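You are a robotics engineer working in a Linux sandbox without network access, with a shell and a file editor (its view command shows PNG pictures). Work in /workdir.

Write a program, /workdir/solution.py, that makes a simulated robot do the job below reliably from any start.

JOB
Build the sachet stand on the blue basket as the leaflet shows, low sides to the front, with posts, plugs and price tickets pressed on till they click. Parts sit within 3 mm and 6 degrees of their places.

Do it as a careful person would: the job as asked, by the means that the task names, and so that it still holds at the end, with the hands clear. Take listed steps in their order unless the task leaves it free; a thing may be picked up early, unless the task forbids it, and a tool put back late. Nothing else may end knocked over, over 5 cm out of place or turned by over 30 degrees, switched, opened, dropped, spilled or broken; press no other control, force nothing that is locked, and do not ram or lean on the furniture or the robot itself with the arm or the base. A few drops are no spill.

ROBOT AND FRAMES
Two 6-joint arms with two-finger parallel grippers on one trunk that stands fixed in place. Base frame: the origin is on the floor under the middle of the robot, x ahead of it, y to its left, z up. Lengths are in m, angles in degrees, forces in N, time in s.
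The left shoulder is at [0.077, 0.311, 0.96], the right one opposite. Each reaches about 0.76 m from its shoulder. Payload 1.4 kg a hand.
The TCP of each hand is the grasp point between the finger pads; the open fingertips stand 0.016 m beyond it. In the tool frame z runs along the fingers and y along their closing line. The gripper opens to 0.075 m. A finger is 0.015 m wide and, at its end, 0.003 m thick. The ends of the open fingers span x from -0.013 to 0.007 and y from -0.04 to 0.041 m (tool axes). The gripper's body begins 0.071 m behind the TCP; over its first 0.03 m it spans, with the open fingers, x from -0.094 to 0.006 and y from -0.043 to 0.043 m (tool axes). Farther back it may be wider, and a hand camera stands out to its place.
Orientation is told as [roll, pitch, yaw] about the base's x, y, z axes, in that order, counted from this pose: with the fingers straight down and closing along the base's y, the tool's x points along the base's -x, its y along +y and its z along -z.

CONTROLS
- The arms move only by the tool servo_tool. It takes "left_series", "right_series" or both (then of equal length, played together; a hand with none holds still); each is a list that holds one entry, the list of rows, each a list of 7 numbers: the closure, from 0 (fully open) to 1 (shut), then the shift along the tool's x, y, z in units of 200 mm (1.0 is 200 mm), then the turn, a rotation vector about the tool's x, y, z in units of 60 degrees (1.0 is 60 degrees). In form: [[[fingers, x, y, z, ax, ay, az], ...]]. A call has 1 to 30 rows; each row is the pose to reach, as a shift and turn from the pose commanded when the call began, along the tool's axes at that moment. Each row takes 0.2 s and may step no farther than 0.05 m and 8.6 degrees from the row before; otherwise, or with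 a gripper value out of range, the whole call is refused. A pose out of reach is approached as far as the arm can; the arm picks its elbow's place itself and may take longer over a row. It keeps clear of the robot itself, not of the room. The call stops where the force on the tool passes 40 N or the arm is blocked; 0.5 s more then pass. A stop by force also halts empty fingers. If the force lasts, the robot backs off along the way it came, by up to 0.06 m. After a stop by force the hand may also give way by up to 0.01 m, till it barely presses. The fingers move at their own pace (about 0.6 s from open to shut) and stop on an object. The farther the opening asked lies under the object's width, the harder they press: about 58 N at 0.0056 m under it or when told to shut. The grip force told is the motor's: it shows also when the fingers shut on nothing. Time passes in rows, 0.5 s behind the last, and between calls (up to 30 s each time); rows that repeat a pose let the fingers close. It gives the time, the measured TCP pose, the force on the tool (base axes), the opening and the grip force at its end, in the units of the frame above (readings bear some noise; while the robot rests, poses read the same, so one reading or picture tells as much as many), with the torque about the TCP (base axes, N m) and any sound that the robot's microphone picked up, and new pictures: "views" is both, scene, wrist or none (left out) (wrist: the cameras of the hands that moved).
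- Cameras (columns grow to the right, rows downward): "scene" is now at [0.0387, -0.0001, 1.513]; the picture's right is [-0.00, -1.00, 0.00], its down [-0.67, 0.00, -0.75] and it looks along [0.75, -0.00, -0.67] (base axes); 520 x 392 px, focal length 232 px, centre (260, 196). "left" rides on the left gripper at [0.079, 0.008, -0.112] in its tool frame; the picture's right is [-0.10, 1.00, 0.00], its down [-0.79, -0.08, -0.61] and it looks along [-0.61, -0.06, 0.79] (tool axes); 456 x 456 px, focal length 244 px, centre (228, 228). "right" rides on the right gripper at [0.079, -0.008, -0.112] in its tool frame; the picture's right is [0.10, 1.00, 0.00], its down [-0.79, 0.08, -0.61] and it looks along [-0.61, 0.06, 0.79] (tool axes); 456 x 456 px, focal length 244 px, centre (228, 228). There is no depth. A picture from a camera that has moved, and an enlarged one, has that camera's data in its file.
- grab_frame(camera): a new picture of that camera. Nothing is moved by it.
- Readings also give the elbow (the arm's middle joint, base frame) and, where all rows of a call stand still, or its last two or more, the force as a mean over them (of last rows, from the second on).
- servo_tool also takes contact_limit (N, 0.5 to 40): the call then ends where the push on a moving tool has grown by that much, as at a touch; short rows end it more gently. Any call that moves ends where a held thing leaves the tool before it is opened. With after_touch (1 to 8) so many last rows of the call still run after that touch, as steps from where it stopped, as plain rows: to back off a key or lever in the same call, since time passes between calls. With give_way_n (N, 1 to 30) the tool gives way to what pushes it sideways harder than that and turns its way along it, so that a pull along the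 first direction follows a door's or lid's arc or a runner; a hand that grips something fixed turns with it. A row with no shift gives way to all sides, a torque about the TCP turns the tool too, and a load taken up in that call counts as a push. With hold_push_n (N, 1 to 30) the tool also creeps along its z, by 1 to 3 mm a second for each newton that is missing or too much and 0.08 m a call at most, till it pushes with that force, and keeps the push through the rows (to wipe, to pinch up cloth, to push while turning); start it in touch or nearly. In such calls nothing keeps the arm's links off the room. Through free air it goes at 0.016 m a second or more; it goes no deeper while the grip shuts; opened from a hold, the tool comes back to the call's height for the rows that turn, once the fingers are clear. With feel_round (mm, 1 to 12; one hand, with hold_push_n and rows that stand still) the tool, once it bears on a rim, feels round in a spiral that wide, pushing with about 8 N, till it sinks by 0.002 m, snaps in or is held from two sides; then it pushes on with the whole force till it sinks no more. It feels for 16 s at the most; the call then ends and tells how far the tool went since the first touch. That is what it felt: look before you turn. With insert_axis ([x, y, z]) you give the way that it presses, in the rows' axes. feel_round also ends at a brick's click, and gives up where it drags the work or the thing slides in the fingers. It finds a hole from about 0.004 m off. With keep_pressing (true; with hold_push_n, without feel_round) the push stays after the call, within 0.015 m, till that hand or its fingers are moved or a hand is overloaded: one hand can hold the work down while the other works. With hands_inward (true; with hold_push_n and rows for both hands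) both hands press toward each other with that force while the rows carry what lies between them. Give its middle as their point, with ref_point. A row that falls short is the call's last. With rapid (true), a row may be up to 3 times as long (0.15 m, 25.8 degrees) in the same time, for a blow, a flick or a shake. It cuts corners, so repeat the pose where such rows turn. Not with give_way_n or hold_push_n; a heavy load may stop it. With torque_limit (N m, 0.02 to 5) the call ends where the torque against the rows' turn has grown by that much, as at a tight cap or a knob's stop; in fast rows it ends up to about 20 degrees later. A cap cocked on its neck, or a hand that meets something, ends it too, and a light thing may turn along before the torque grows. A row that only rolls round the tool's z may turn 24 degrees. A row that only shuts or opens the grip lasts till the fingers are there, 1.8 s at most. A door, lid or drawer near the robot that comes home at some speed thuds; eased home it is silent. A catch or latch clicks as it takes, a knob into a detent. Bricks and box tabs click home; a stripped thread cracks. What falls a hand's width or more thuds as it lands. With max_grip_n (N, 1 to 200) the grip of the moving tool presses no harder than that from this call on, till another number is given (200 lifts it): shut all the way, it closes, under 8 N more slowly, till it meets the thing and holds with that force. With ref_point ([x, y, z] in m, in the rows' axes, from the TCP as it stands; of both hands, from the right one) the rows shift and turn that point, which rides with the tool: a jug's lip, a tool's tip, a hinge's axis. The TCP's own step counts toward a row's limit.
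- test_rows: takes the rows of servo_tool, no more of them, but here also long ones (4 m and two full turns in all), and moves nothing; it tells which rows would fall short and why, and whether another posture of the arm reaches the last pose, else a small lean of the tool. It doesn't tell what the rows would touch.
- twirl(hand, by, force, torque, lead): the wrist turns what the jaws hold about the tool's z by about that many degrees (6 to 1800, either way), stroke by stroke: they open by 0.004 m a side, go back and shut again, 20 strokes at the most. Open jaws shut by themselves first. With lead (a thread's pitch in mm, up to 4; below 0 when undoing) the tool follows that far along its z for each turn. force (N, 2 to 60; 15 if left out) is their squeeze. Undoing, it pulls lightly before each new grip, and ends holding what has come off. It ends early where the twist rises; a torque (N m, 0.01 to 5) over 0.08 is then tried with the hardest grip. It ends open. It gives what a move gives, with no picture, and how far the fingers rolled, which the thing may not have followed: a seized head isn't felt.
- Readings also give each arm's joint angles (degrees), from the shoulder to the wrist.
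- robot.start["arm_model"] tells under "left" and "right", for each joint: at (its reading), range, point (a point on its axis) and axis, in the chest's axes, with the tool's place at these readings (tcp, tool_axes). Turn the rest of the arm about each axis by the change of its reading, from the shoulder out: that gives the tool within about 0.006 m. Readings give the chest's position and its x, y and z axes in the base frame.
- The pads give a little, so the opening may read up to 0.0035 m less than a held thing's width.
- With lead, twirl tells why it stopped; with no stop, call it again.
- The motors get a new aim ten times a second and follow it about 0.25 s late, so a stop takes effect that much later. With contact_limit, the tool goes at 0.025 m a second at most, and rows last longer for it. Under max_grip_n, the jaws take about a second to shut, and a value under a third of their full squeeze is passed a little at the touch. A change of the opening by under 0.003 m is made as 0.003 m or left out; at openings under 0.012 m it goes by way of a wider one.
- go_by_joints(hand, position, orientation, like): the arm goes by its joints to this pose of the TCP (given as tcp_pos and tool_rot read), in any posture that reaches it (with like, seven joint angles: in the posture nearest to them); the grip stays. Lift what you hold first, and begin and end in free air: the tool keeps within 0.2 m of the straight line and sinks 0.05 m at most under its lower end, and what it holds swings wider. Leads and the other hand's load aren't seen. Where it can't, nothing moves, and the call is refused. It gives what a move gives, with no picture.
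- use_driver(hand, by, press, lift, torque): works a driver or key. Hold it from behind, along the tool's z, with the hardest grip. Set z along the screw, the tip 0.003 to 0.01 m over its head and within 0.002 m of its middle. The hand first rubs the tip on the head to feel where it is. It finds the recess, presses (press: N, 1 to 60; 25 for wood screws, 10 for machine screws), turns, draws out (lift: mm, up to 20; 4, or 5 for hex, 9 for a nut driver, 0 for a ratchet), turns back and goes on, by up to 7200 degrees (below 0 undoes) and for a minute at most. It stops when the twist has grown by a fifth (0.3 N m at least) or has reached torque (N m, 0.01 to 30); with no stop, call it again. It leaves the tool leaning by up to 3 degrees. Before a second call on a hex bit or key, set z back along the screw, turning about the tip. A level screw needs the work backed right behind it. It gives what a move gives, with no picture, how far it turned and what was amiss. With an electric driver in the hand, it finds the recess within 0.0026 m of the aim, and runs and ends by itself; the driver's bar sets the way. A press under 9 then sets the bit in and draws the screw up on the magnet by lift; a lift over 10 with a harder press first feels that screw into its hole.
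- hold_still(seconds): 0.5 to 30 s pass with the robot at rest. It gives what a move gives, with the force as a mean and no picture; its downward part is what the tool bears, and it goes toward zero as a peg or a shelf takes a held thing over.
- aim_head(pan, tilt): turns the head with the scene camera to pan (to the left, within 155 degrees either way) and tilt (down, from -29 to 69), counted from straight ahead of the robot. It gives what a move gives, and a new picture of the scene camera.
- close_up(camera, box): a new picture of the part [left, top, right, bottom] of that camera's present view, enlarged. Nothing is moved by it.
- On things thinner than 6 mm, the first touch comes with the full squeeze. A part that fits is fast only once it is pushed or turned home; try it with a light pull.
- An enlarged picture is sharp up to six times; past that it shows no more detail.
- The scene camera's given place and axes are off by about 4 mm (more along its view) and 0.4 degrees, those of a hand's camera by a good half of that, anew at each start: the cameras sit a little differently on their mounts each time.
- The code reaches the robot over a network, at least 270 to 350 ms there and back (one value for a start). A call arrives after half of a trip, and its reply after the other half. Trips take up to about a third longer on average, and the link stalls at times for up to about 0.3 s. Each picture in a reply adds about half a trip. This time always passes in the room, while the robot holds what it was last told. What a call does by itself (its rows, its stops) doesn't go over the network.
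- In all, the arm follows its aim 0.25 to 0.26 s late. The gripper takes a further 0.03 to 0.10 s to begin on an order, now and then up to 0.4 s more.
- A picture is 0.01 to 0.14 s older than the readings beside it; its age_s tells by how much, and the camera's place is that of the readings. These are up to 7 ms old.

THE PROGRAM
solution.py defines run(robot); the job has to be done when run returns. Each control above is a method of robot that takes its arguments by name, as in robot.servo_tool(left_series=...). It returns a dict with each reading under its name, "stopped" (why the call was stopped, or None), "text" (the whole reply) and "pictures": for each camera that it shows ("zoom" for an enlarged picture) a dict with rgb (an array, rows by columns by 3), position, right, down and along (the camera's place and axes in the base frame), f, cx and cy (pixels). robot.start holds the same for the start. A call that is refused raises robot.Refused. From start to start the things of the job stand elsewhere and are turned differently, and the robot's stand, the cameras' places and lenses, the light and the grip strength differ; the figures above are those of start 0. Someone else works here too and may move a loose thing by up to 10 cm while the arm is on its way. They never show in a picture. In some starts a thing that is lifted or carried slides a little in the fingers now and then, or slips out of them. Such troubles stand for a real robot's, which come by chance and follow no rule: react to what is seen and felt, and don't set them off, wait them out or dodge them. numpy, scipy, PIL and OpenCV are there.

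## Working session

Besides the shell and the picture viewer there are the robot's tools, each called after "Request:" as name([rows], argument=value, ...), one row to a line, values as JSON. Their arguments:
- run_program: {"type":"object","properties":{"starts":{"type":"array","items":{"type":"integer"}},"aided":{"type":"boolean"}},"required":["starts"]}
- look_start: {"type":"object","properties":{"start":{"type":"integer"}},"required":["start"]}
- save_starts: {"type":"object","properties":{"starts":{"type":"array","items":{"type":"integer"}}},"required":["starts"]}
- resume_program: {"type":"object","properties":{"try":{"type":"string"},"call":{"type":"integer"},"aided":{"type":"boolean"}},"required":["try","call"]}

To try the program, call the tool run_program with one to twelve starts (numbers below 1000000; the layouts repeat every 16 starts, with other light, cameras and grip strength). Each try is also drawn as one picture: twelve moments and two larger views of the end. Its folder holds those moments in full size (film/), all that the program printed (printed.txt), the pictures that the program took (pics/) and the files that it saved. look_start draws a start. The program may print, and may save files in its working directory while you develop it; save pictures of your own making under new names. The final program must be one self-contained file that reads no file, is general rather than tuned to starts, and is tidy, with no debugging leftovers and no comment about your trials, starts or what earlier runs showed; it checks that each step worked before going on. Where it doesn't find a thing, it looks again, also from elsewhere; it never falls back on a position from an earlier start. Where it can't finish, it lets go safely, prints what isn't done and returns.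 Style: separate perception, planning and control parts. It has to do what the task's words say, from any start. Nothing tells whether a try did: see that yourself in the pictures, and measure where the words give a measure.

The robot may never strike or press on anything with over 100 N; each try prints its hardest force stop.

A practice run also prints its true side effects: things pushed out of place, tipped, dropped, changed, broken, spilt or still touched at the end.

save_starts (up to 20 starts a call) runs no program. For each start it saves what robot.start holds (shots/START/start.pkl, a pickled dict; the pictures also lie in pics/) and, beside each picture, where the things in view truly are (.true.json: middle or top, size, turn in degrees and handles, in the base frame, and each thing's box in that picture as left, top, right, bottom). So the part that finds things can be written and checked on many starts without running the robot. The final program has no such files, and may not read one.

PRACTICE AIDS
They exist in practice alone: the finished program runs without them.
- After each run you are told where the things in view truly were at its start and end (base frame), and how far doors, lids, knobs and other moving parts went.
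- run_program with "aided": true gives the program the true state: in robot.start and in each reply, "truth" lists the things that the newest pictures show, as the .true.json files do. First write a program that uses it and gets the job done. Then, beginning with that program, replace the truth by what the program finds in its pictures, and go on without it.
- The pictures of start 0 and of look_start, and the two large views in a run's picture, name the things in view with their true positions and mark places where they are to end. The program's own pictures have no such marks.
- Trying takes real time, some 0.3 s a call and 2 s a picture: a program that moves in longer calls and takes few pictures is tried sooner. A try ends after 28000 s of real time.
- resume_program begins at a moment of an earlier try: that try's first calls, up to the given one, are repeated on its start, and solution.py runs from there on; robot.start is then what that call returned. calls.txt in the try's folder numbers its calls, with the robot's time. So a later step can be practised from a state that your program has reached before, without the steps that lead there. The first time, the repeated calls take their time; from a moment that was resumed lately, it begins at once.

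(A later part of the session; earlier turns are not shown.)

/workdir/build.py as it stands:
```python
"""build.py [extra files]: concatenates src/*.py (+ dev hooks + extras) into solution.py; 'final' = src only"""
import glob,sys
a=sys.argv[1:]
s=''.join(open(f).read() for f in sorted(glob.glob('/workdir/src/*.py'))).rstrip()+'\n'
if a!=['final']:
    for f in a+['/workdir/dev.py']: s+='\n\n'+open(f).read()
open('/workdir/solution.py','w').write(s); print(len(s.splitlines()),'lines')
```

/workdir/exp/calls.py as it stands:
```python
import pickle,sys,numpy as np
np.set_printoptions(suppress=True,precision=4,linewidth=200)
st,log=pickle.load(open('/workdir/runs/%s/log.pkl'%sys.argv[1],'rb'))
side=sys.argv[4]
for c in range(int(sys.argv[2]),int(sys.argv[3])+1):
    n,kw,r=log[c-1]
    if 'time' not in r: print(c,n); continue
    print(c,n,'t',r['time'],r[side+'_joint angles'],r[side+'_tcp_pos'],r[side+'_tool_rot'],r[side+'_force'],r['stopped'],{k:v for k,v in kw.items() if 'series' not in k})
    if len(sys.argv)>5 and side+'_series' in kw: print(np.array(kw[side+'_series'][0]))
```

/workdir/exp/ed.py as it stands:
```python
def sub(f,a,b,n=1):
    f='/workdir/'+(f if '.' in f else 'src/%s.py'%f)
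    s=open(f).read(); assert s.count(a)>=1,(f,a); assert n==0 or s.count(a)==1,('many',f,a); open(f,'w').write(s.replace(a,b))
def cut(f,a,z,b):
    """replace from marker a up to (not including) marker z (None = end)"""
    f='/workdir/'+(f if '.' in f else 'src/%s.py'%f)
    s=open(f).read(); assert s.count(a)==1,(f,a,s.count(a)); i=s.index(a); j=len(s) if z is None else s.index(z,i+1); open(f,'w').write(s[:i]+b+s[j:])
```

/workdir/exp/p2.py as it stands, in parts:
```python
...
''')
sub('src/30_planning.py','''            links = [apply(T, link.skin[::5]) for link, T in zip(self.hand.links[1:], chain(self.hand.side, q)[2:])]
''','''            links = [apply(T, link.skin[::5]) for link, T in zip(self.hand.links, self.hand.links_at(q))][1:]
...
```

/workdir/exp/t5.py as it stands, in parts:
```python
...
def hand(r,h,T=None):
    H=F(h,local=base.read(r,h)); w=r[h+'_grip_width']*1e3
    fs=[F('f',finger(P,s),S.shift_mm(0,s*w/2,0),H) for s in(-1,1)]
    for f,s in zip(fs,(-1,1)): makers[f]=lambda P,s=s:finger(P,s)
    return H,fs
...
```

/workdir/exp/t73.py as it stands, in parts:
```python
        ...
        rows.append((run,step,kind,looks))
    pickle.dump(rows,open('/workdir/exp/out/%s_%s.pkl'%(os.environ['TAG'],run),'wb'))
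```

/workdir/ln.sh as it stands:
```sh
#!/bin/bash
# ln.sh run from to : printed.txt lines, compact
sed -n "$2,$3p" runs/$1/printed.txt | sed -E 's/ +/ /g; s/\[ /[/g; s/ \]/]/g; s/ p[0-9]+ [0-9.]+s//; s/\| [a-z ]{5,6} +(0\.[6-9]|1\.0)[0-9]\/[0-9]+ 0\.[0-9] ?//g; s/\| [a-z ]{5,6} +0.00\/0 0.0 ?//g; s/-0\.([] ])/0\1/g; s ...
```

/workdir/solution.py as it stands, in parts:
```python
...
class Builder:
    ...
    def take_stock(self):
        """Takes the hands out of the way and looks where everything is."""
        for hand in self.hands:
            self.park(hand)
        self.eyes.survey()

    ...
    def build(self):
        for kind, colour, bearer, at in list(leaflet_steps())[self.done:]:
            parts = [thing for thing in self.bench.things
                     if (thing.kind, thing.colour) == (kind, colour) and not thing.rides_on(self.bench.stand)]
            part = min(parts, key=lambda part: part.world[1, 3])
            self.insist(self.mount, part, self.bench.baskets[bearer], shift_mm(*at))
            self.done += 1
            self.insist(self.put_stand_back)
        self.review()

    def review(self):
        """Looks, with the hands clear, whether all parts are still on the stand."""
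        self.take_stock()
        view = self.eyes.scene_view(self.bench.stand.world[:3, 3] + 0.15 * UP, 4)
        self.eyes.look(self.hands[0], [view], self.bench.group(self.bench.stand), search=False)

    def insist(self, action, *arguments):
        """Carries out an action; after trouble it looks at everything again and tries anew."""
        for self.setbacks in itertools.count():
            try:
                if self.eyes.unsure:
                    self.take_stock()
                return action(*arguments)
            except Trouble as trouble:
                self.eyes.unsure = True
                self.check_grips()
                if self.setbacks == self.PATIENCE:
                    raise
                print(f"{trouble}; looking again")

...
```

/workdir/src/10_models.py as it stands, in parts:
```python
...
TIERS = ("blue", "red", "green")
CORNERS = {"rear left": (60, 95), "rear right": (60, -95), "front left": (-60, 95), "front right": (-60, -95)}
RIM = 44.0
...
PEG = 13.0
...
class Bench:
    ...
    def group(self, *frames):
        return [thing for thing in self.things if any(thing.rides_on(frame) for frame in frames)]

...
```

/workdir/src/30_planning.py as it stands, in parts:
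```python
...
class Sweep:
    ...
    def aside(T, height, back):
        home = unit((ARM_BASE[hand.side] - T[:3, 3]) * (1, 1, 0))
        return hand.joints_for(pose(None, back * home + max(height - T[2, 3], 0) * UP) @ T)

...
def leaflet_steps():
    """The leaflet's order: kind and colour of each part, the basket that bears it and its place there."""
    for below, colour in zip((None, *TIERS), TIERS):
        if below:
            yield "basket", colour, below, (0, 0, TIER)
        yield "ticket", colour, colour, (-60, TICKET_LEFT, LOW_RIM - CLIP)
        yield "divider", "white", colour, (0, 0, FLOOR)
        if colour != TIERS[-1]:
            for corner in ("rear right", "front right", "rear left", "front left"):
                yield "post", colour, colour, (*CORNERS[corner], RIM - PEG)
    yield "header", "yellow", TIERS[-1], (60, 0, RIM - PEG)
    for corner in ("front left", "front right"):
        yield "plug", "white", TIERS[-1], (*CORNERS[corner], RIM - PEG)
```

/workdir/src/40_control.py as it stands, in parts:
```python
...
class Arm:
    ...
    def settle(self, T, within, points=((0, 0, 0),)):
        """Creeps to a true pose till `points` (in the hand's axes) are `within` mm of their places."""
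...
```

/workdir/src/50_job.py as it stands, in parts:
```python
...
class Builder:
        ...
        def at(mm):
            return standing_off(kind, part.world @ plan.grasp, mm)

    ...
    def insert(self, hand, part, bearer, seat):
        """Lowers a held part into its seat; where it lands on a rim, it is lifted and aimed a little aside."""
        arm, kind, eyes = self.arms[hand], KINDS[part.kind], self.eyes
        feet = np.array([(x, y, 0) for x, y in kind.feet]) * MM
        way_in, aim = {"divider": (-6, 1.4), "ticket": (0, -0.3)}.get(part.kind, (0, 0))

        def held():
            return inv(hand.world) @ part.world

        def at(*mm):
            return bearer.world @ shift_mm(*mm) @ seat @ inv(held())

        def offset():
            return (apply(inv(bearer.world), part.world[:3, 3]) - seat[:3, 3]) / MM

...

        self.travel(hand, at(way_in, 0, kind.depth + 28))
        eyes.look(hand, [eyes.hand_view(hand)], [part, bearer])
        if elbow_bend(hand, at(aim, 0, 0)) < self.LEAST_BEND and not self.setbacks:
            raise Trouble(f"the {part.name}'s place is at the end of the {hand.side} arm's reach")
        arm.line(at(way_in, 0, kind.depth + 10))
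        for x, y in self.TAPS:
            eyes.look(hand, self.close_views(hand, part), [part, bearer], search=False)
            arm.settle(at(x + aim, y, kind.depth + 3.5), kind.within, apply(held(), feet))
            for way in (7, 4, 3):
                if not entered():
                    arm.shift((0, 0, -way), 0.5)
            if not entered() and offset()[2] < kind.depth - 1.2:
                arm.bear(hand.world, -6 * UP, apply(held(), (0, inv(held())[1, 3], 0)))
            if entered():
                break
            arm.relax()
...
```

```bash
cat /tmp/bash_jobs.1000/81ae514b1037/stdout /tmp/bash_jobs.1000/81ae514b1037/stderr
```

```text
034_start77  11.1 right [-15, 60]    tilt 70  11.1 right [-15, 60]    tilt 70
034_start78  18.2 right [-15, 80]    tilt 72  18.2 right [-15, 80]    tilt 72
034_start79   5.5 right [-15, 80]    tilt 70   5.5 right [-15, 80]    tilt 70
034_start80   8.2 right [-30, 60]    tilt 70   8.2 right [-30, 60]    tilt 70
034_start81   5.6 left  [-30, -40]   tilt 70   5.6 left  [-30, -40]   tilt 70
034_start82   6.9 right [-30, 60]    tilt 72   6.9 right [-30, 60]    tilt 72
034_start83  10.4 right [0, 0]       tilt 70  10.4 right [0, 0]       tilt 70
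034_start84   4.3 right [0, 60]      tilt 66   4.3 right [0, 60]      tilt 66
034_start85   7.1 left  [-15, -40]   tilt 70   7.1 left  [-15, -40]   tilt 70
034_start86  10.7 left  [-30, -80]   tilt 70  10.7 left  [-30, -80]   tilt 70
034_start87  11.1 left  [-30, -40]   tilt 72  11.1 left  [-30, -40]   tilt 72
034_start88   5.9 left  [-30, -60]   tilt 70   5.9 left  [-30, -60]   tilt 70
027_start160   8.3 right [-30, 60]    tilt 70   8.3 right [-30, 60]    tilt 70
027_start161   5.3 left  [-15, -40]   tilt 70   5.3 left  [-15, -40]   tilt 70
027_start162   5.7 right [-30, 60]    tilt 70   5.7 right [-30, 60]    tilt 70
027_start163  10.1 right [0, 0]       tilt 70  10.1 right [0, 0]       tilt 70
027_start164   4.7 right [15, 60]     tilt 70   4.7 right [15, 60]     tilt 70
027_start165   8.0 right [-15, 60]    tilt 70   8.0 right [-15, 60]    tilt 70
027_start166   9.8 left  [-30, -60]   tilt 72   9.8 left  [-30, -60]   tilt 72
027_start168   5.9 left  [-30, -60]   tilt 70   5.9 left  [-30, -60]   tilt 70
027_start169  10.9 right [-15, 60]    tilt 70  10.9 right [-15, 60]    tilt 70
027_start171   6.0 right [0, 60]      tilt 70   6.0 right [0, 60]      tilt 70
027_start172  38.3 right [-15, 0]     tilt 74  38.4 right [-15, 0]     tilt 74
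027_start173  10.9 right [-15, 60]    tilt 70  10.9 right [-15, 60]    tilt 70
=== step 16 yellow header call 622 time 1458.2 cpu 74
 hold left blue pillar tilt 68 hd 0 [-9 0 4] w 18 q [-29 45 116 -45 -4 -2]
 fit125 c626 0.88/379 | left [-0.7 0.7 -0.7][-0.1 -0.1 -0.1] 
 settle 1 [-1.3 1 -1.5] [-0.4 0.4 -0.4]
 fit126 c629 0.87/331 | left [0 -0.2 -0.1][0 0.1 0] 
 settle 3 [0 0.1 -0.6] [0.2 0.2 0.1]
 width 0.017
 fit127 c640 0.92/987 | left [0.2 0.1 1][0.1 0 0] | blue b 0.91/732 3.4 | ticket 0.94/131 1.3 
no hand can take the yellow header; looking again
 fit128 c645 0.96/423 | blue b 0.96/423 1.7
 fit130 c646 0.99/98 | post r 0.99/98 1.5
 fit132 c647 0.99/84 | divide 0.99/84 1.6
 fit134 c647 0.97/1216 | scene camera [0 0.3 0.4][0 -0.1 0] | blue b 0.95/686 1.5 | ticket 1.00/152 1.1 | divide 0.99/139 1.3 | plug r 0.97/87 1.5
 survey: missing []
=== step 16 yellow header call 647 time 1551.2 cpu 103
 hold left blue pillar tilt 68 hd 0 [-9 0 4] w 18 q [-31 46 114 -45 -1 0]
 fit135 c651 0.88/363 | left [0.6 0.2 0.1][0 -0.1 0] 
 settle 1 [-1 1.1 0.6] [-0.1 -0.1 -0.2]
 fit136 c654 0.89/330 | left [0 -0.7 0.2][0.1 -0.1 0.1] 
 settle 2 [-0.2 0 -1.5] [0.1 0.1 0]
 width 0.0168
 fit137 c664 0.93/996 | left [0.4 1 -0.6][-0.1 0.1 0] | blue b 0.92/743 1.7 
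 hold left yellow header tilt 72 hd -45 [-8 103 62] w 16 q [-14 78 46 -11 23 8]
 fit138 c668 0.90/180 | left [0 -1.2 0.3][0.1 0.2 -0.2] 
 settle 1 [-0.8 -0.6 -0.6] [0.3 0.2 -0.3]
 fit139 c671 0.79/215 | left [-0.1 -0.1 0.2][-0.1 0 0.1] | blue b 0.88/76 1.0 
 settle 1 [-0.4 -0.3 0.6] [-0.2 -0.5 0.2]
 width 0.0147
 fit140 c678 0.88/781 | left [0.5 -0.8 1.2][0.2 0.1 0.1] | grip [-2 -0.7 0.9][-2.7 0.7 -1.1] 0.93/91 | blue b 0.92/590 1.2 | header 0.61/100 1.8 
 fit141 c680 0.92/146 | left [0.1 1.5 0.2][-0.1 -0.1 -0.4] | grip [-0.2 -0.1 0.8][0 0 0.1] 0.93/70 
 seen c680 [2.4 1.3 43.9] [0.1 0.5 0.1] F 
 fit142 c683 0.94/487 | left [-0.7 0.6 -0.8][0 -0.1 0] | grip [0.1 0 -1.1][-0.2 0.1 0.2] 0.96/146 
 seen c683 [0.2 1.4 25.8] [-0.4 -0.1 0.3] F 
 settle 2 [-0.7 -0.2 -0.1] [-0.1 -0.1 0.3]
```

```bash
cd /workdir; grep -nE "^ *(779|780|781|782)\b" runs/034_start82/calls.txt | cut -c1-120; ./py - <<'EOF'
import pickle
st,log=pickle.load(open('/workdir/runs/034_start82/log.pkl','rb'))
rows=log[780][1]['right_series']
open('/workdir/solution.py','w').write('''
def say(r):
    print(r.get('time'), r.get('heard'), r.get('right_tcp_pos'), r.get('right_tool_rot'), [(t['name'][:9], t.get('middle'), t.get('turn')) for t in r.get('truth', []) if any(w in t['name'] for w in ('header', 'green', 'plug'))])
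def run(robot):
    say(robot.servo_tool(right_series=%r, views='both'))
    say(robot.close_up(camera='scene', box=[180,60,340,180]))
'''%rows)
EOF
head -c 600 shots/0/pics/000_scene.true.json
```

```text
779:779 1894.0 s servo_tool
780:780 1896.0 s servo_tool
781:781 1898.0 s servo_tool
782:782 1900.4 s servo_tool
{"time_s": 0.0, "things": [{"name": "blue basket", "centre": [0.635, -0.045, 0.762], "size": [0.212, 0.142, 0.044], "yaw": -97.0, "tilt": 0, "foot_top_z": [0.74, 0.784], "box": [242, 217, 297, 253]}, {"name": "red basket", "centre": [0.733, 0.218, 0.762], "size": [0.212, 0.142, 0.044], "yaw": -117.0, "tilt": 0, "foot_top_z": [0.74, 0.784], "box": [180, 197, 238, 241]}, {"name": "basket divider", "centre": [0.526, -0.256, 0.774], "size": [0.003, 0.115, 0.052], "yaw": -94.0, "tilt": 0, "foot_top_z": [0.748, 0.8]}, {"name": "green basket", "centre": [0.692, -0.35, 0.762], "size": [0.212, 0.142, 0
```

```bash
cd /workdir && ./py - <<'EOF'
import pickle
st,log=pickle.load(open('/workdir/runs/034_start82/log.pkl','rb'))
rows=log[780][1]['right_series']
open('/workdir/solution.py','w').write('''
import numpy as np
def say(r):
    print(r.get('time'), r.get('heard'), r.get('right_tcp_pos'), r.get('right_tool_rot'), [(t['name'][:9], t.get('centre'), t.get('tilt')) for t in r.get('truth', []) if any(w in t['name'] for w in ('header', 'green b', 'plug'))])
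def run(robot):
    say(robot.grab_frame(camera='scene'))
    rows=np.array(%r[0]); last=np.zeros(7)
    for row in rows[:5]:
        say(robot.servo_tool(right_series=[[[1.0,*(row-last)[1:].tolist()]]], views='both')); last=row
'''%rows)
EOF
```

```text
(no output)
```

Request:
resume_program(try="034_start82", call=780, aided=true)

```text
start 82: the program ran to its end; ended at 1903 s after 6 calls; force stops 0; side effects: stand knob is still touched; picture: runs/035_start82/film.png
truly, at the start (base frame, m): blue basket middle [0.641, -0.047, 0.762], turned -89.0 degrees; basket divider middle [0.466, -0.224, 0.774], turned -92.0 degrees; red basket middle [0.798, 0.2, 0.762], turned -74.0 degrees; basket divider middle [0.465, -0.264, 0.774], turned -92.0 degrees; green basket middle [0.689, -0.314, 0.762], turned -73.0 degrees; basket divider middle [0.463, -0.304, 0.774], turned -92.0 degrees; header sign middle [0.775, -0.05, 0.781], turned -99.0 degrees; blue price ticket middle [0.485, -0.081, 0.769], turned -82.0 degrees; blue post middle [0.438, 0.239, 0.788], turned -68.0 degrees; blue post middle [0.453, 0.202, 0.788], turned -68.0 degrees; blue post middle [0.468, 0.165, 0.788], turned -68.0 degrees; blue post middle [0.483, 0.128, 0.788], turned -68.0 degrees; red price ticket middle [0.469, 0.034, 0.769], turned -82.0 degrees; red post middle [0.478, 0.256, 0.788], turned -68.0 degrees; red post middle [0.493, 0.219, 0.788], turned -68.0 degrees; red post middle [0.509, 0.182, 0.788], turned -68.0 degrees
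truly, at the end (base frame, m): blue basket middle [0.627, -0.028, 0.762], turned -77.0 degrees; basket divider middle [0.627, -0.028, 0.97], turned -77.0 degrees; red basket middle [0.627, -0.028, 0.862], turned -77.0 degrees; basket divider middle [0.628, -0.028, 0.87], turned -77.0 degrees; green basket middle [0.627, -0.028, 0.962], turned -77.0 degrees; header sign middle [0.685, -0.015, 1.004], turned -77.0 degrees; blue price ticket middle [0.558, 0.002, 0.773], turned -77.0 degrees; blue post middle [0.547, 0.051, 0.812], turned -75.0 degrees; blue post middle [0.664, 0.078, 0.812], turned -97.0 degrees; blue post middle [0.589, -0.134, 0.812], turned -96.0 degrees; blue post middle [0.706, -0.107, 0.812], turned -86.0 degrees; red price ticket middle [0.558, 0.002, 0.873], turned -77.0 degrees; red post middle [0.547, 0.051, 0.912], turned -76.0 degrees; red post middle [0.664, 0.078, 0.912], turned -96.0 degrees; red post middle [0.59, -0.134, 0.912], turned -87.0 degrees; red post middle [0.707, -0.107, 0.912], turned -83.0 degrees
None None None None [('green bas', [0.627, -0.028, 0.962], 0), ('header si', [0.685, -0.015, 1.004], 0)]
1897.5 None [0.5869, -0.136, 1.0128] [-0.2, -45.9, 13.9] [('green bas', [0.627, -0.028, 0.962], 0), ('header si', [0.685, -0.015, 1.004], 0)]
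1898.8 None [0.5871, -0.1359, 1.0106] [-0.2, -45.9, 13.9] [('green bas', [0.627, -0.028, 0.962], 0), ('header si', [0.685, -0.015, 1.004], 0)]
1900.1 None [0.5875, -0.1358, 1.0097] [-0.2, -46.0, 13.9] [('green bas', [0.627, -0.028, 0.962], 0), ('header si', [0.685, -0.015, 1.004], 0)]
1901.4 None [0.587, -0.1357, 1.0097] [-0.2, -46.1, 13.9] [('green bas', [0.627, -0.028, 0.962], 0), ('header si', [0.685, -0.015, 1.004], 0)]
1902.7 None [0.5873, -0.1358, 1.0095] [-0.2, -46.2, 13.9] [('green bas', [0.627, -0.028, 0.962], 0), ('header si', [0.685, -0.015, 1.004], 0)]
```

```bash
cd /workdir && cat > /tmp/e1.py <<'EOF'
import sys; sys.path.insert(0,'/workdir/exp')
from ed import *
sub('30_planning','''    yield "header", "yellow", TIERS[-1], (60, 0, RIM - PEG)
    for corner in ("front left", "front right"):
        yield "plug", "white", TIERS[-1], (*CORNERS[corner], RIM - PEG)
''','''    for corner in ("front left", "front right"):
        yield "plug", "white", TIERS[-1], (*CORNERS[corner], RIM - PEG)
    yield "header", "yellow", TIERS[-1], (60, 0, RIM - PEG)
''')
EOF
./py /tmp/e1.py; ./py build.py final
n=$(grep -n "went down beside" runs/034_start77/printed.txt | head -1 | cut -d: -f1); ./ln.sh 034_start77 $((n-22)) $((n+24)); echo; n=$(grep -n "=== step 8" runs/034_start81/printed.txt | head -1 | cut -d: -f1); ./ln.sh 034_start81 $((n)) $((n+28))
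```

```text
2174 lines
 fit115 c578 0.84/1000 | left [-0.1 -0.9 0.7][0.1 0 0] | grip [0.7 0 -1.2][-0.2 1.1 0.1] 0.93/208 | header 0.00/1 0.0 | ticket 0.82/146 2.2 
 fit116 c581 0.73/175 | left [-0.7 -0.2 -1.3][0 0 0] | grip [0.1 0 0.1][0 0 0] 0.56/34 
 fit117 c582 0.89/448 | left [-0.6 -0.5 -1.7][-0.2 -0.1 -0.2] | grip [0.1 0 0.1][0 0 0] 0.56/34 
 fit118 c582 0.88/446 | left [-0.7 -0.7 -2.4][-0.3 0 -0.2] | grip [0.1 0 0.1][0 0 0] 0.56/34 
 fit119 c582 0.88/445 | left [-0.8 -0.5 -2.1][-0.3 0 -0.2] | grip [0.1 0 0.1][0 0 0] 0.56/34 
 fit120 c582 0.89/444 | left [-0.6 -0.5 -1.7][-0.1 -0.1 -0.2] | grip [-0.3 0 1.2][0 -1.9 0] 0.56/32 
 fit121 c582 0.89/444 | left [-0.6 -0.5 -1.6][-0.1 -0.1 -0.2] | grip [-0.3 0 1.2][0 -1.9 0] 0.56/32 
 seen c582 [-2.2 -0.9 43.6] [0.1 0.3 0.1] F 
 seen c582 [-2.2 -0.9 43.6] [0.1 0.3 0.1] F 
 fit122 c586 0.90/452 | left [0.4 -0.2 0.2][0 0.1 0] | grip [-0.1 0 -0.1][0 0 0] 0.87/130 
 seen c586 [0 1.5 25.4] [-0.2 0 0.4] F 
 settle 4 [0.3 -0.5 0.3] [-0.1 -0.1 0]
 settle c590 [0.1 -0.4 17.8] [-0.1 0 0.1] F [-5.6 4.1 -2.6]
 shift c591 [3.9 -2.4 13.7] [-1.1 0.6 0.1] F [3.8 -2.6 1.7]
 shift c592 [3.9 -2.5 8.5] [-1.2 0.6 0.2] F [2.8 -1.6 2.9]
 shift c593 [4.1 -2.6 0] [-1.2 0.6 0.2] F [-0.1 1.0 -0.1]
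 fit123 c594 0.91/268 | left [-0.3 0.5 0.9][-0.2 -0.2 0] | grip [0 0 0][0 0 0] 0.58/26 
 fit124 c594 0.90/268 | left [-0.3 0.5 0.9][-0.2 -0.2 0] | grip [0.3 0 -0.5][0 0.5 0] 0.58/26 
 fit125 c594 0.90/268 | left [-0.3 0.5 0.9][-0.2 -0.2 0] | grip [0.3 0 -0.4][0 0.4 0] 0.58/26 
 seen c594 [4.8 -1.5 -0.3] [-1.5 0.5 0.3] F 
 width 0.037
 fingers c595 [4.7 -1.7 -0.3] [-1.5 0.6 0.2] F [-1.2 0.4 0.5]
the green ticket went down beside its place; looking again
 fit128 c603 1.00/107 | post r 1.00/107 1.2
 fit130 c604 0.89/143 | divide 0.89/143 2.0
 fit131 c604 0.99/101 | plug r 0.99/101 1.2
 fit132 c604 0.97/1143 | scene camera [0 0.1 0.1][0 0 0] 
 survey: missing []
=== step 14 green ticket call 604 time 1429.0 cpu 82
 fit133 c609 0.93/679 | left [-0.4 0.3 -0.4][0.4 -0.4 -0.1] | grip [-0.2 0 0.3][0.3 -1.1 0.1] 0.93/253 
 fit134 c612 0.79/178 | left [1.5 -0.7 0.2][0.1 0.2 0.2] | grip [0.1 0 0.1][0 0 0] 0.58/33 
 fit135 c613 0.90/452 | left [1.8 -1.1 -0.1][0 0.2 0.1] | grip [0.1 0 0.1][0 0 0] 0.58/33 
 fit136 c613 0.90/450 | left [1.8 -1.4 -0.4][-0.2 0.2 0] | grip [0.1 0 0.1][0 0 0] 0.58/33 
 fit137 c613 0.90/450 | left [1.8 -1.4 -0.4][-0.2 0.2 0] | grip [0.1 0 0.1][0 0 0] 0.58/33 
 fit138 c613 0.90/451 | left [1.8 -1.1 -0.1][0 0.2 0.1] | grip [-0.1 0 1][0 -1.7 0] 0.56/32 
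 fit139 c613 0.90/451 | left [1.8 -1.1 -0.1][0 0.2 0.1] | grip [-0.1 0 0.9][0 -1.7 0] 0.56/32 
 seen c613 [-0.4 -3.2 42.7] [-0.1 0.3 -0.2] F 
 seen c613 [-0.4 -3.2 42.7] [-0.1 0.3 -0.2] F 
 fit140 c617 0.89/467 | left [0.6 -0.2 -0.2][0 0.1 0.1] | grip [0 0 -0.2][0 0.1 0] 0.88/125 
 seen c617 [-1 1.5 25.1] [0.3 -0.2 -0.2] F 
 settle 1 [0 0 -0.9] [0.1 0.1 0.2]
 settle c618 [-0.3 0 16.6] [0.1 -0.1 -0.2] F [2.0 -1.5 1.1]
 shift c619 [-1 0.1 6] [0.3 -0.2 -0.2] F [4.8 -3.0 1.2]
 shift c620 [-0.2 -0.5 1.9] [-0.2 0.1 -0.2] F [0.0 0.2 1.4]

=== step 8 white divider call 332 time 758.0 cpu 51
 hold right white divider tilt 40 hd 0 [-3 0 48] w 3 q [4 25 128 -13 3 8]
 fit080 c336 0.93/448 | right [0.3 0.5 -0.4][-0.1 -0.1 0.3] 
 settle 3 [-1.4 -0.7 -1] [0.2 0.7 0.1]
 fit081 c341 0.87/452 | right [0.3 -0.1 0.2][0.1 0.1 0.1] 
 settle 1 [-0.4 -0.5 -0.2] [0.2 0.1 0.1]
 width 0.002
 fit082 c348 0.96/806 | right [-0.4 0.6 0.1][-0.1 0 -0.1] | grip [-0.1 0.2 -0.4][0 0.5 -0.1] 0.93/88 | green 0.97/108 1.1 
 fit083 c351 0.93/160 | right [0.2 -1.2 0.4][0.1 0 0] | grip [0 0 0][0 0 0] 0.86/57 
 fit084 c354 0.95/524 | right [0.1 -0.5 0.3][0.1 0 -0.1] | grip [0.1 0 0][0.1 0 0] 0.92/99 
 seen c354 [-5.9 -1.3 39.1] [0.2 0.2 -0.1] F 
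 settle 10 [5.6 2.4 8.3] [-0.4 -2.2 0.3]
 settle c364 [9.3 1.2 38] [-2.2 -0.5 0] F [3.9 1.6 2.4]
 shift c365 [13 1.8 37] [-3.4 -0.7 -0.1] F [4.2 2.5 4.7]
 shift c366 [16.6 2 36.5] [-4.4 -0.8 -0.2] F [4.5 2.7 4.4]
 shift c367 [20.2 2.6 36.1] [-5.2 -0.9 -0.2] F [3.2 1.2 4.4]
 fit085 c371 0.93/508 | right [-0.2 0.2 0][0 0 0] | grip [0 0 0][0 0 0] 0.83/95 | blue b 0.95/371 1.6 
 seen c371 [3 1.1 38.2] [-1.3 -0.2 -0.1] F 
 settle 10 [5.4 2.2 8.3] [-0.4 -1.9 0.4]
 settle c381 [7.7 1.2 37.9] [-1.9 -0.6 0] F [1.1 -0.2 2.5]
 shift c382 [15.6 1.3 37.1] [-3.7 -0.6 -0.2] F [4.8 1.6 3.3]
 shift c383 [16.8 1.5 36.5] [-4 -0.5 -0.4] F [0.8 -1.2 3.7]
 shift c384 [17.3 1.6 36.5] [-4.2 -0.5 -0.4] F [0.6 0.0 3.8]
 fit086 c388 0.94/505 | right [-0.2 -0.1 -0.4][0 0 0] | grip [0 0 0][0 0 0] 0.85/97 
 seen c388 [3.5 0.9 38.4] [-1.1 -0.2 0] F 
 settle 10 [9.3 4 7.7] [-0.5 -3.1 0.4]
 settle c398 [14.9 1.9 37.5] [-3.1 -0.6 0] F [-5.0 -2.8 2.8]
 shift c399 [21.6 2.1 36.7] [-4.6 -0.6 -0.1] F [-0.8 0.0 4.3]
 fit087 c405 0.93/508 | right [0.2 0.2 0.1][0 0 0] | grip [0 0 0][0 -0.1 0] 0.83/98 | blue b 0.95/369 1.1 
```

```bash
cd /workdir && sed -n 1,47p src/10_models.py; grep -n -A24 "^Kind = " src/10_models.py; ./py exp/calls.py 034_start81 351 360 right | cut -c1-150
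```

```text
# ======================================================================================
# Models. Origins lie in the middle of a thing's foot; x points to its back, y to its left.
# ======================================================================================

TIERS = ("blue", "red", "green")
CORNERS = {"rear left": (60, 95), "rear right": (60, -95), "front left": (-60, 95), "front right": (-60, -95)}
RIM = 44.0
LOW_RIM = 30.0
FLOOR = 4.0
PEG = 13.0
TIER = 100.0
CLIP = 14.0
TICKET_LEFT = 45.0
FINGERTIP = np.array([5, 0, 15.5]) * MM
OFF_PADS = [1, 3, 5]  # of a shift and turn in the tool's axes, the entries that leave the plane of the pads


def both(half):
    return -half, half


def basket(colour):
    solids = [box(both(61.5), both(96.5), (0, FLOOR), colour)]
    for xs, ys, top in (((58.5, 61.5), both(85), RIM), ((-61.5, -58.5), both(85), LOW_RIM),
                        (both(50), (93.5, 96.5), RIM), (both(50), (-96.5, -93.5), RIM)):
        solids += [box(xs, ys, (FLOOR, 8), colour), box(xs, ys, (8, top - 6), colour, False),
                   box(xs, ys, (top - 6, top), colour)]
    for x, y in CORNERS.values():
        solids += lathe([(11, 0), (11, RIM)], colour, x, y)
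    return solids


def post(colour):
    return lathe([(4, 0), (6, 2), (6, PEG), (9, PEG), (9, 69), (4.7, 69), (4.7, 77), (2.7, 81)], colour)


def plug():
    return lathe([(4, 0), (6, 2), (6, PEG), (11, PEG), (11, 26.2), (8, 31.2)], "white")


def ticket(colour):
    """Its top may glare, and is not traced."""
    return [box(both(4.8), both(19), (CLIP, 32.5), colour), box(both(4.8), both(19), (32.5, 34), colour, False),
            box(both(5.1), both(17), (16, 32), "white"),
            *(box((k * 1.8, k * 4.8), both(19), (0.15, CLIP), colour) for k in both(1))]


124:Kind = namedtuple("Kind", "width opening overlap back creep depth feet within shoulder weight symmetry")
125-KINDS = {
126-    "basket": Kind(3, 20, 28, 0, 1.2, 12, list(CORNERS.values()), 1.3, None, 1.4, 360),
127-    "post": Kind(18, 32, 42, 0, 0.4, PEG, [(0, 0)], 1.1, 69, 0.1, 10),
128-    "plug": Kind(22, 36, 17, 0, 0.4, PEG, [(0, 0)], 1.1, 31, 0.1, 10),
129-    "ticket": Kind(38, 51, 17, 0, 0.25, CLIP, [(0, -19), (0, 19)], 0.7, 34, 0.1, 180),
130-    "divider": Kind(3, 20, 22, 0, 0.25, 26, [(-57, 0), (57, 0)], 0.8, None, 0.15, 180),
131-    "header": Kind(16, 28, 28, 12, 1.5, PEG, [(0, -95), (0, 95)], 1.2, None, 0.55, 360),
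132-    "corner": Kind(22, 36, 26, 60, 0, 0, [], 0, None, 0, 10),
133-    "pillar": Kind(18, 32, 26, 60, 0, 0, [], 0, None, 0, 10),
134-}
135-FLAT_ON_PADS = ("divider", "ticket")
136-
137-# Where one hand can pinch a fallen part and leave room for the other: the point, the closing axis and the width.
138-SPARE_HOLDS = {
139-    "post": [((0, 0, 22), "y", 18), ((0, 0, 32), "y", 18)],
140-    "plug": [((0, 0, 5), "y", 12)],
141-    "ticket": [((0, 0, 7), "y", 38), ((0, 0, 17), "z", 34), ((0, 0, 5), "x", 9.6)],
142-    "divider": [hold for x in both(44) for hold in (((x, 0, 15), "z", 30), ((x, 0, 7), "y", 3))],
143-    "header": [((0, 0, 42), "z", 41), ((0, 0, 54), "x", 4), *(((0, y, 14), "y", 16) for y in both(95)),
144-               *(((x, y, 54), "y", 16) for x in both(2) for y in both(95))],
145-}
146-
147-
148-class Thing(Frame):
351 grab_frame
352 servo_tool t 811.5 [23.7, 48.1, 0.0, 53.8, 37.7, 94.0, 9.6] [0.6028, -0.0659, 0.9327] [4.1, -40.3, 11.2] [3.3, 2.0, 0.4] None {}
353 grab_frame
354 close_up
355 servo_tool t 816.8 [23.8, 50.5, 0.0, 50.8, 36.9, 93.9, 9.6] [0.614, -0.0604, 0.9306] [4.7, -41.7, 10.9] [-12.9, -6.8, -2.1] None {}
356 servo_tool t 819.6 [23.5, 49.6, 0.0, 52.7, 35.2, 93.7, 9.7] [0.6153, -0.0627, 0.9312] [5.2, -42.4, 10.3] [7.5, 4.5, 3.1] None {}
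357 servo_tool t 821.6 [23.4, 49.6, 0.0, 52.9, 35.2, 93.6, 9.6] [0.6146, -0.0635, 0.9299] [5.2, -42.2, 10.4] [-0.6, 0.2, 3.1] None {}
358 servo_tool t 823.7 [23.4, 49.7, 0.0, 52.7, 35.4, 93.5, 9.6] [0.6147, -0.0634, 0.9297] [5.2, -42.1, 10.4] [-3.4, -1.3, 2.1] None {}
359 servo_tool t 825.5 [23.5, 49.7, 0.0, 52.8, 35.1, 93.6, 9.6] [0.615, -0.0626, 0.9294] [5.2, -42.3, 10.4] [-1.2, 0.7, 3.0] None {}
360 go_by_joints t 826.6 [23.5, 49.6, 0.0, 52.8, 34.9, 93.6, 9.7] [0.6153, -0.0619, 0.9305] [5.3, -42.5, 10.4] [-5.4, -2.7, -1.8] None {'hand': 'right
```

```bash
cd /workdir && cat > exp/t101.py <<'EOF'
import glob,re,sys
kind=sys.argv[1]
for f in sorted(sum([glob.glob('/workdir/runs/%s*/printed.txt'%a) for a in sys.argv[2:]],[])):
    run=f.split('/')[-2]; step=None; rows={}
    for l in open(f):
        if l.startswith('=== step'): step=tuple(l.split()[2:5])
        m=re.match(r'\s+(settle|shift|seen) c(\d+) \[(.*?)\]',l)
        if m and step and step[2]==kind: rows.setdefault(step[0],[]).append((m.group(1),int(m.group(2)),[float(x) for x in m.group(3).split()]))
    out=[]
    for s,r in rows.items():
        k=[i for i,x in enumerate(r) if x[0]=='settle' and any(x[2])]
        if k: out.append('%s: z%.0f n%d x%d'%(s,r[k[0]-1][2][2],r[k[0]][1]-r[k[0]-1][1],len(k)))
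    print(run[:3],run[9:],' | '.join(out))
EOF
./py exp/t101.py divider 023 024 027 034
```

```text
023 29 1: z34 n8 x13 | 8: z36 n3 x1 | 15: z37 n4 x1
023 30 1: z35 n5 x1 | 8: z36 n6 x1 | 15: z35 n2 x1
023 31 1: z39 n3 x1 | 8: z32 n2 x1 | 15: z37 n5 x1
023 33 1: z38 n2 x1 | 8: z37 n3 x1 | 15: z35 n3 x2
023 34 1: z31 n6 x1 | 8: z34 n5 x1 | 15: z35 n3 x1
023 35 1: z38 n3 x2 | 8: z39 n7 x1 | 15: z37 n2 x1
023 36 1: z35 n3 x1 | 8: z33 n2 x1 | 15: z36 n3 x1
023 37 1: z34 n5 x2 | 8: z36 n5 x1 | 15: z38 n4 x1
023 38 1: z33 n5 x1 | 8: z34 n2 x1 | 15: z36 n6 x1
023 39 1: z38 n2 x1 | 8: z34 n1 x1 | 15: z37 n7 x1
023 40 1: z36 n2 x1 | 8: z35 n3 x1 | 15: z31 n2 x1
023 41 1: z38 n3 x1 | 8: z33 n2 x2 | 15: z36 n3 x1
024 42 1: z34 n2 x2 | 8: z30 n4 x1 | 15: z36 n6 x1
024 43 1: z38 n5 x1 | 8: z35 n5 x1 | 15: z37 n8 x2
024 44 1: z36 n4 x1 | 8: z34 n5 x1 | 15: z36 n4 x1
024 45 1: z34 n6 x1 | 8: z40 n7 x1 | 15: z32 n7 x1
024 46 1: z35 n1 x1 | 8: z34 n3 x1 | 15: z37 n3 x1
024 47 1: z34 n4 x1 | 8: z33 n5 x1 | 15: z35 n4 x2
024 49 1: z34 n2 x1 | 8: z31 n3 x1 | 15: z33 n3 x3
024 50 1: z35 n7 x1 | 8: z34 n6 x1 | 15: z34 n1 x1
024 51 1: z35 n2 x1 | 8: z35 n2 x2 | 15: z34 n3 x1
024 52 1: z37 n2 x2 | 8: z37 n3 x2 | 15: z36 n2 x1
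024 56 1: z35 n2 x1 | 8: z30 n3 x1 | 15: z35 n2 x1
024 64 1: z39 n7 x1 | 8: z37 n5 x2 | 15: z40 n10 x39
027 160 1: z36 n1 x1 | 8: z35 n6 x1 | 15: z35 n2 x2
027 161 1: z29 n2 x1 | 8: z36 n4 x2 | 15: z37 n4 x1
027 162 1: z38 n2 x1 | 8: z36 n6 x1 | 15: z37 n3 x1
027 163 1: z36 n1 x1 | 8: z38 n3 x1 | 15: z35 n2 x1
027 164 1: z32 n4 x1 | 8: z35 n2 x1 | 15: z35 n2 x3
027 165 1: z37 n5 x1 | 8: z32 n5 x1 | 15: z32 n4 x1
027 166 1: z37 n3 x1 | 8: z36 n1 x1 | 15: z41 n5 x1
027 168 1: z36 n4 x1 | 8: z34 n2 x1 | 15: z36 n6 x1
027 169 1: z38 n4 x1 | 8: z34 n2 x1 | 15: z36 n4 x1
027 171 1: z38 n3 x3 | 8: z36 n6 x1 | 15: z37 n7 x1
027 172 1: z39 n4 x1 | 8: z32 n5 x1 | 15: z33 n8 x1
027 173 1: z35 n2 x1 | 8: z36 n4 x1 | 15: z36 n6 x1
034 77 1: z33 n2 x1 | 8: z32 n4 x1 | 15: z36 n2 x3
034 78 1: z38 n3 x1 | 8: z36 n5 x1 | 15: z37 n9 x1
034 79 1: z35 n2 x1 | 8: z37 n2 x2 | 15: z36 n2 x1
034 80 1: z32 n2 x1 | 8: z37 n4 x1 | 15: z40 n4 x1
034 81 1: z39 n6 x1 | 8: z39 n10 x8 | 15: z34 n4 x1
034 82 1: z33 n2 x1 | 8: z38 n5 x3 | 15: z34 n4 x1
034 83 1: z34 n2 x1 | 8: z34 n1 x1 | 15: z34 n1 x13
034 84 1: z32 n2 x1 | 8: z33 n4 x1 | 15: z34 n2 x2
034 85 1: z37 n3 x1 | 8: z35 n4 x1 | 15: z35 n3 x1
034 86 1: z32 n2 x1 | 8: z30 n4 x1 | 15: z37 n2 x1
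034 87 1: z38 n7 x1 | 8: z35 n2 x1 | 15: z36 n3 x7
034 88 1: z37 n4 x1 | 8: z39 n3 x1 | 15: z36 n1 x1
```

```bash
cd /workdir && cat > /tmp/e1.py <<'EOF'
import sys; sys.path.insert(0,'/workdir/exp')
from ed import *
sub('50_job','''            arm.settle(at(x + aim, y, kind.depth + 3.5)''','''            if way_in and offset()[2] > kind.depth + 10:
                arm.settle(at(way_in, 0, kind.depth + 7), 3.0)
            arm.settle(at(x + aim, y, kind.depth + 3.5)''')
sub('50_job','''        """Lowers a held part into its seat; where it lands on a rim, it is lifted and aimed a little aside."""
''','''        """Lowers a held part into its seat; where it lands on a rim, it is lifted and aimed a little aside.

        A divider comes in over the low front wall, below the rim of the rear one.
        """
''')
EOF
./py /tmp/e1.py; cat > exp/t102.py <<'EOF'
import glob,re,sys,numpy as np
kind=sys.argv[1]; A={}
for f in sorted(sum([glob.glob('/workdir/runs/%s*/printed.txt'%a) for a in sys.argv[2:]],[])):
    run=f.split('/')[-2]; step=None; rows={}; hand={}
    for l in open(f):
        if l.startswith('=== step'): step=tuple(l.split()[2:5])
        if step and l.strip().startswith('hold') and kind in l: hand[step[0]]=l.split()[1],l.split()[5]
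        m=re.match(r'\s+(settle|shift|seen) c(\d+) \[(.*?)\]',l)
        if m and step and step[2]==kind: rows.setdefault(step[0],[]).append((m.group(1),int(m.group(2)),[float(x) for x in m.group(3).split()]))
    for s,r in rows.items():
        k=[i for i,x in enumerate(r) if x[0]=='settle' and x[2][2]>10]
        a,b=r[k[0]][2],r[k[0]+1][2]
        A.setdefault((s,hand[s][0]),[]).append((b[0]-a[0],b[0],b[2],len(k)))
        if len(k)>1 or abs(b[0])>2: print(run[:3],run[9:],s,*hand[s],a,b,len(k))
for k,v in sorted(A.items()): print(k,len(v),np.round(np.mean(v,0),2),np.round(np.std(v,0),2))
EOF
./py exp/t102.py ticket 023 024 027 034
```

```text
023 29 0 left 36 [-0.3, -1.0, 17.3] [-2.4, 0.4, 9.2] 1
023 29 7 left 52 [0.5, 0.0, 16.6] [2.3, -1.5, 14.5] 2
023 30 0 right 28 [-0.3, 0.2, 15.5] [0.9, 0.2, 15.4] 2
023 33 14 right 52 [-0.5, 0.6, 16.2] [2.9, 2.0, 14.0] 3
023 39 7 left 52 [-0.5, -0.4, 18.6] [0.0, -1.2, 14.7] 2
024 46 0 right 28 [-2.5, -0.8, 13.4] [-2.3, -0.9, 7.2] 1
024 46 14 right 60 [-0.0, 0.2, 16.6] [0.1, 0.4, 11.3] 2
024 49 14 right 56 [-0.3, -0.4, 17.9] [3.6, 0.5, 15.1] 3
024 50 7 right 44 [0.1, -0.7, 17.1] [-0.4, -0.2, 14.0] 10
024 50 14 right 56 [-0.8, -0.6, 16.4] [0.3, 0.2, 15.2] 8
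027 162 0 right 36 [-1.8, -1.1, 15.0] [-2.2, -1.3, 9.2] 1
034 77 14 left 56 [0.1, -0.4, 17.8] [3.9, -2.4, 13.7] 2
('0', 'left') 9 [-0.46 -0.79 10.3   1.  ] [0.85 0.69 1.35 0.  ]
('0', 'right') 39 [-0.28 -0.66 11.31  1.03] [0.61 0.7  1.95 0.16]
('14', 'left') 9 [-0.11 -0.17 12.03  1.11] [1.47 1.55 1.17 0.31]
('14', 'right') 39 [ 0.06 -0.25 11.72  1.31] [1.03 0.95 1.53 1.18]
('7', 'left') 11 [-0.07 -0.15 10.19  1.18] [0.8  0.9  3.46 0.39]
('7', 'right') 37 [ 1.000e-02 -3.300e-01  1.074e+01  1.240e+00] [0.55 0.54 2.11 1.46]
```

```bash
cd /workdir && sed -n 1,45p src/00_head.py; cat src/22_fallen.py; sed -n 148,260p src/10_models.py
```

```text
"""Builds the three-tier sachet stand with two soft, roughly calibrated arms.

Parts of this file: geometry, models, perception, planning, control, the job.
Poses are 4x4 matrices in metres; the shapes of things are written in millimetres.
"""
import contextlib
import itertools
from collections import namedtuple
from functools import cached_property

import cv2
import numpy as np
from scipy.spatial import ConvexHull
from scipy.spatial.transform import Rotation

MM = 1e-3
DEG = np.pi / 180
TABLE_Z = 0.74
HANDS = ("left", "right")


class Trouble(Exception):
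    """A step did not work."""


# ======================================================================================
# Geometry
# ======================================================================================

FINGERS_DOWN = np.diag([-1.0, 1.0, -1.0])
UP = np.array([0.0, 0.0, 1.0])


def pose(rotation=None, position=(0, 0, 0)):
    T = np.eye(4)
    T[:3, 3] = position
    if rotation is not None:
        T[:3, :3] = rotation
    return T


def shift_mm(x=0.0, y=0.0, z=0.0):
    return pose(None, np.array([x, y, z]) * MM)


class Patches:
    """The patches of a part's colour in a view that the known things do not account for."""

    def __init__(self, view, part, scene):
        self.view, self.eye = view, view.camera.world[:3, 3]
        rgb = cv2.GaussianBlur(view.rgb, (0, 0), 0.8)
        fits, colour = colour_fits(rgb), COLOURS.index(part.colour)
        mask = fits[colour] > 0.5
        if colour == WHITE:
            mask &= rgb[..., 0] - rgb[..., 2] < 0.065 * (rgb.sum(-1) + 20)
            mask &= cv2.dilate(fits[BLUE], np.ones((7, 7))) < 0.5
        pixels = np.dstack(np.meshgrid(*map(np.arange, view.size))).reshape(-1, 2)
        rays = view.rays(pixels).reshape(rgb.shape)
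        reach, colours = (found.reshape(mask.shape) for found in view.cast(pixels, scene)[:2])
        reach = np.minimum(reach, (TABLE_Z - self.eye[2]) / np.minimum(rays[..., 2], -1e-3))
        self.ground = self.eye + reach[..., None] * rays
        self.depth = view.project(self.ground)[1]
        self.depth[cv2.dilate(np.isin(colours, (colour, DARK)) * 1.0, np.ones((5, 5))) > 0] = 0
        mask &= (self.depth > 0) & np.all(np.abs(self.ground[..., :2] - (0.6, 0)) < (0.26, 0.62), axis=-1)
        self.mask = mask.astype(np.uint8)
        self.gaps = cv2.distanceTransform(1 - self.mask, cv2.DIST_L2, 3)

    def spots(self, size):
        """Area and place of each patch that is no longer than `size`."""
        count, labels = cv2.connectedComponents(cv2.dilate(self.mask, np.ones((9, 9))))
        for label in range(1, count):
            at = np.argwhere((labels == label) & (self.mask > 0))
            place = np.median(self.ground[tuple(at.T)], axis=0)
            scale = self.view.project(place)[1] / self.view.f
            if len(at) * scale ** 2 > (7 * MM) ** 2 and np.ptp(at, axis=0).max() * scale < size:
                yield len(at) * scale ** 2, place + 15 * MM * unit(self.eye - place)

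    def favour(self, points, tolerance):
        """From 1 for points that show on a patch to -1 for those that should and do not."""
        pixels, depth = self.view.project(points)
        column, row = np.moveaxis(np.clip(pixels + 0.5, 0, self.view.size - 1).astype(np.int32), -1, 0)
        favour = 1 - 2 * np.minimum(self.gaps[row, column] * depth / (self.view.f * tolerance), 1)
        return np.where(depth - tolerance > self.depth[row, column], -0.15, favour) * self.view.shows(pixels)


class Silhouette:
    """Points on the faces that have a part's colour, and how much of each shows from each direction."""

    def __init__(self, part, count=400):
        random = np.random.default_rng(0)
        hulls = [ConvexHull(solid.corners) for solid in part.solids if solid.colour == part.colour]
        corners = np.vstack([hull.points[hull.simplices] for hull in hulls])
        area = np.linalg.norm(np.cross(corners[:, 1] - corners[:, 0], corners[:, 2] - corners[:, 0]), axis=1)
        picks = np.searchsorted(np.cumsum(area), (np.arange(count) + 0.5) / count * area.sum())
        self.part = part
        self.normals = np.vstack([hull.equations[:, :3] for hull in hulls])[picks]
        self.points = np.einsum("nk,nkj->nj", random.dirichlet((1, 1, 1), count), corners[picks])
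        self.directions = unit(random.normal(size=(1000, 3)))
        self.shown = np.maximum(self.directions @ self.normals.T, 0)
        for shown, eye in zip(self.shown, self.directions):
            rays = self.points + 0.25 * MM * self.normals - eye
            reach = np.min([solid.hit(eye, unit(rays), 0)[0] for solid in part.solids], axis=0)
            shown *= reach > np.linalg.norm(rays, axis=1)

    def merit(self, patches, turns, centres, tolerance):
        """How well poses cover the patches. A white part stands out from the table only where it faces upward."""
        points = (self.points - self.part.ball[0]) @ turns.transpose(0, 2, 1) + centres[:, None]
        least = -ramp(turns[:, 2] @ self.normals.T, 0.0, 0.6) if self.part.colour == "white" else -1
        total = -np.maximum(TABLE_Z - tolerance - points[..., 2].min(1), 0) / MM
        for seen in patches:
            direction = (np.einsum("ni,nij->nj", seen.eye - centres, turns) @ self.directions.T).argmax(1)
            total += (self.shown[direction] * np.maximum(seen.favour(points, tolerance), least)).sum(1)
        return total

    def likely_poses(self, patches, place, turns, tilting, trials=60):
        """The poses near a place at which the part covers the patches best, each with its merit."""
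        random, (middle, radius) = np.random.default_rng(0), self.part.ball
        centres = np.tile(place, (len(turns), 1))
        for stride, kept in zip(np.geomspace(1, 0.04, 18), np.geomspace(2 * len(turns), 12, 18).astype(int)):
            steps = random.normal(size=(len(turns) * trials, 6)) * stride
            steps[::trials] = 0
            twists = Rotation.from_rotvec(steps[:, 3:] * (tilting, tilting, 1) * 20 * DEG).as_matrix()
            turns = twists @ turns.repeat(trials, axis=0)
            centres = centres.repeat(trials, axis=0) + steps[:, :3] * (8 * MM + 0.15 * radius)
            merit = self.merit(patches, turns, centres, MM + 0.15 * stride * radius)
            best = np.arange(0, len(merit), trials) + merit.reshape(-1, trials).argmax(1)
            best = best[np.argsort(-merit[best])[:kept]]
            turns, centres, merit = turns[best], centres[best], merit[best]
        return [(value, pose(R, centre - R @ middle)) for value, R, centre in zip(merit, turns, centres)]


def fit_fallen(part, views, scene, place):
    """Puts a part where the views show it near a place, flat on one of its sides or leaning, and gives that fit."""
    patches, silhouette = [Patches(view, part, scene) for view in views], Silhouette(part)
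    sides = [turn("x", angle) for angle in (0, 90, 180, 270)] + [turn("y", angle) for angle in both(90)]
    flat = np.array([turn("z", yaw) @ side for yaw in range(0, 360, 40) for side in sides])
    scores, results = [], []
    for tilting, turns in enumerate((flat, Rotation.random(60, 0).as_matrix())):
        for merit, T in silhouette.likely_poses(patches, place, turns, tilting):
            part.put(T)
            fit = Fit(views, [part], scene + [part], {part: spread(2, 2 + 3 * tilting)}).run(False)
            scores.append((merit, sum(np.sum(hits - 0.5) for _, hits in fit.matches), tilting))
            results.append((fit, part.local))
    fit, part.local = results[np.argmax(scores / np.max(scores, axis=0, initial=1) @ (1.0, 0.6, -0.1))]
    return fit


class Thing(Frame):
    """A part or a rack. `doubt` is the covariance of its pose on what carries it, `source` where it rested last."""

    def __init__(self, kind, solids, parent=None, at=(0, 0, 0)):
        self.kind, self.colour = kind, solids[0].colour
        super().__init__(kind if self.colour == "wood" else f"{self.colour} {kind}", solids, shift_mm(*at), parent)
        self.doubt = spread(0.1, 0.1)
        self.source = self.resting_place()

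    def resting_place(self):
        return Frame("source", local=self.local, parent=self.parent)


class Bench:
    """The kit on the table: three baskets and five racks with their parts."""

    def __init__(self):
        self.baskets = {colour: Thing("basket", basket(colour)) for colour in TIERS}
        self.stand = self.baskets["blue"]
        racks = [Thing("header rack", header_rack()), Thing("post rack", post_rack()),
                 Thing("ticket rack", ticket_rack()), Thing("divider rack", divider_rack()),
                 Thing("plug rack", plug_rack())]
        self.bases = [*self.baskets.values(), *racks]
        self.things = self.bases + [Thing("header", header(), racks[0], (0, 0, 8))]
        self.things += [Thing("post", post(colour), racks[1], (x, y, 8))
                        for x, colour in ((-22, "blue"), (22, "red")) for y in (-60, -20, 20, 60)]
        self.things += [Thing("ticket", ticket(colour), racks[2], (0, y, 12))
                        for y, colour in ((-58, "blue"), (0, "green"), (58, "red"))]
        self.things += [Thing("divider", divider(), racks[3], (0, y, 8)) for y in (-40, 0, 40)]
        self.things += [Thing("plug", plug(), racks[4], (0, y, 8)) for y in both(22)]

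    def loose(self):
        return [thing for thing in self.things if thing.parent is None]

    def group(self, *frames):
        return [thing for thing in self.things if any(thing.rides_on(frame) for frame in frames)]

    def handles(self, basket):
        """The round pieces at a basket's front by which it can be slid: its posts, or else its corners."""
        posts = any(thing.kind == "post" and thing.parent is basket for thing in self.things)
        kind, height = ("pillar", 62) if posts else ("corner", 36)
        shape = lathe([(KINDS[kind].width / 2, z) for z in both(8)], basket.colour)
        return [Thing(kind, shape, basket, (-60, y, height)) for y in both(95)]
```

```bash
cd /workdir && cat > /tmp/e1.py <<'EOF'
import sys; sys.path.insert(0,'/workdir/exp')
from ed import *
sub('50_job','''        self.review()
''','''        self.eyes.unsure = True
        self.insist(self.review)
''')
sub('50_job','''        """Looks, with the hands clear, whether all parts are still on the stand."""
        self.take_stock()
''','''        """Looks whether all parts are still on the stand."""
''')
EOF
./py /tmp/e1.py; ./py build.py final; awk 'length>120' solution.py | wc -l; cp -r src bak/src_036; cp solution.py bak/final_036.py
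```

```text
2179 lines
0
```

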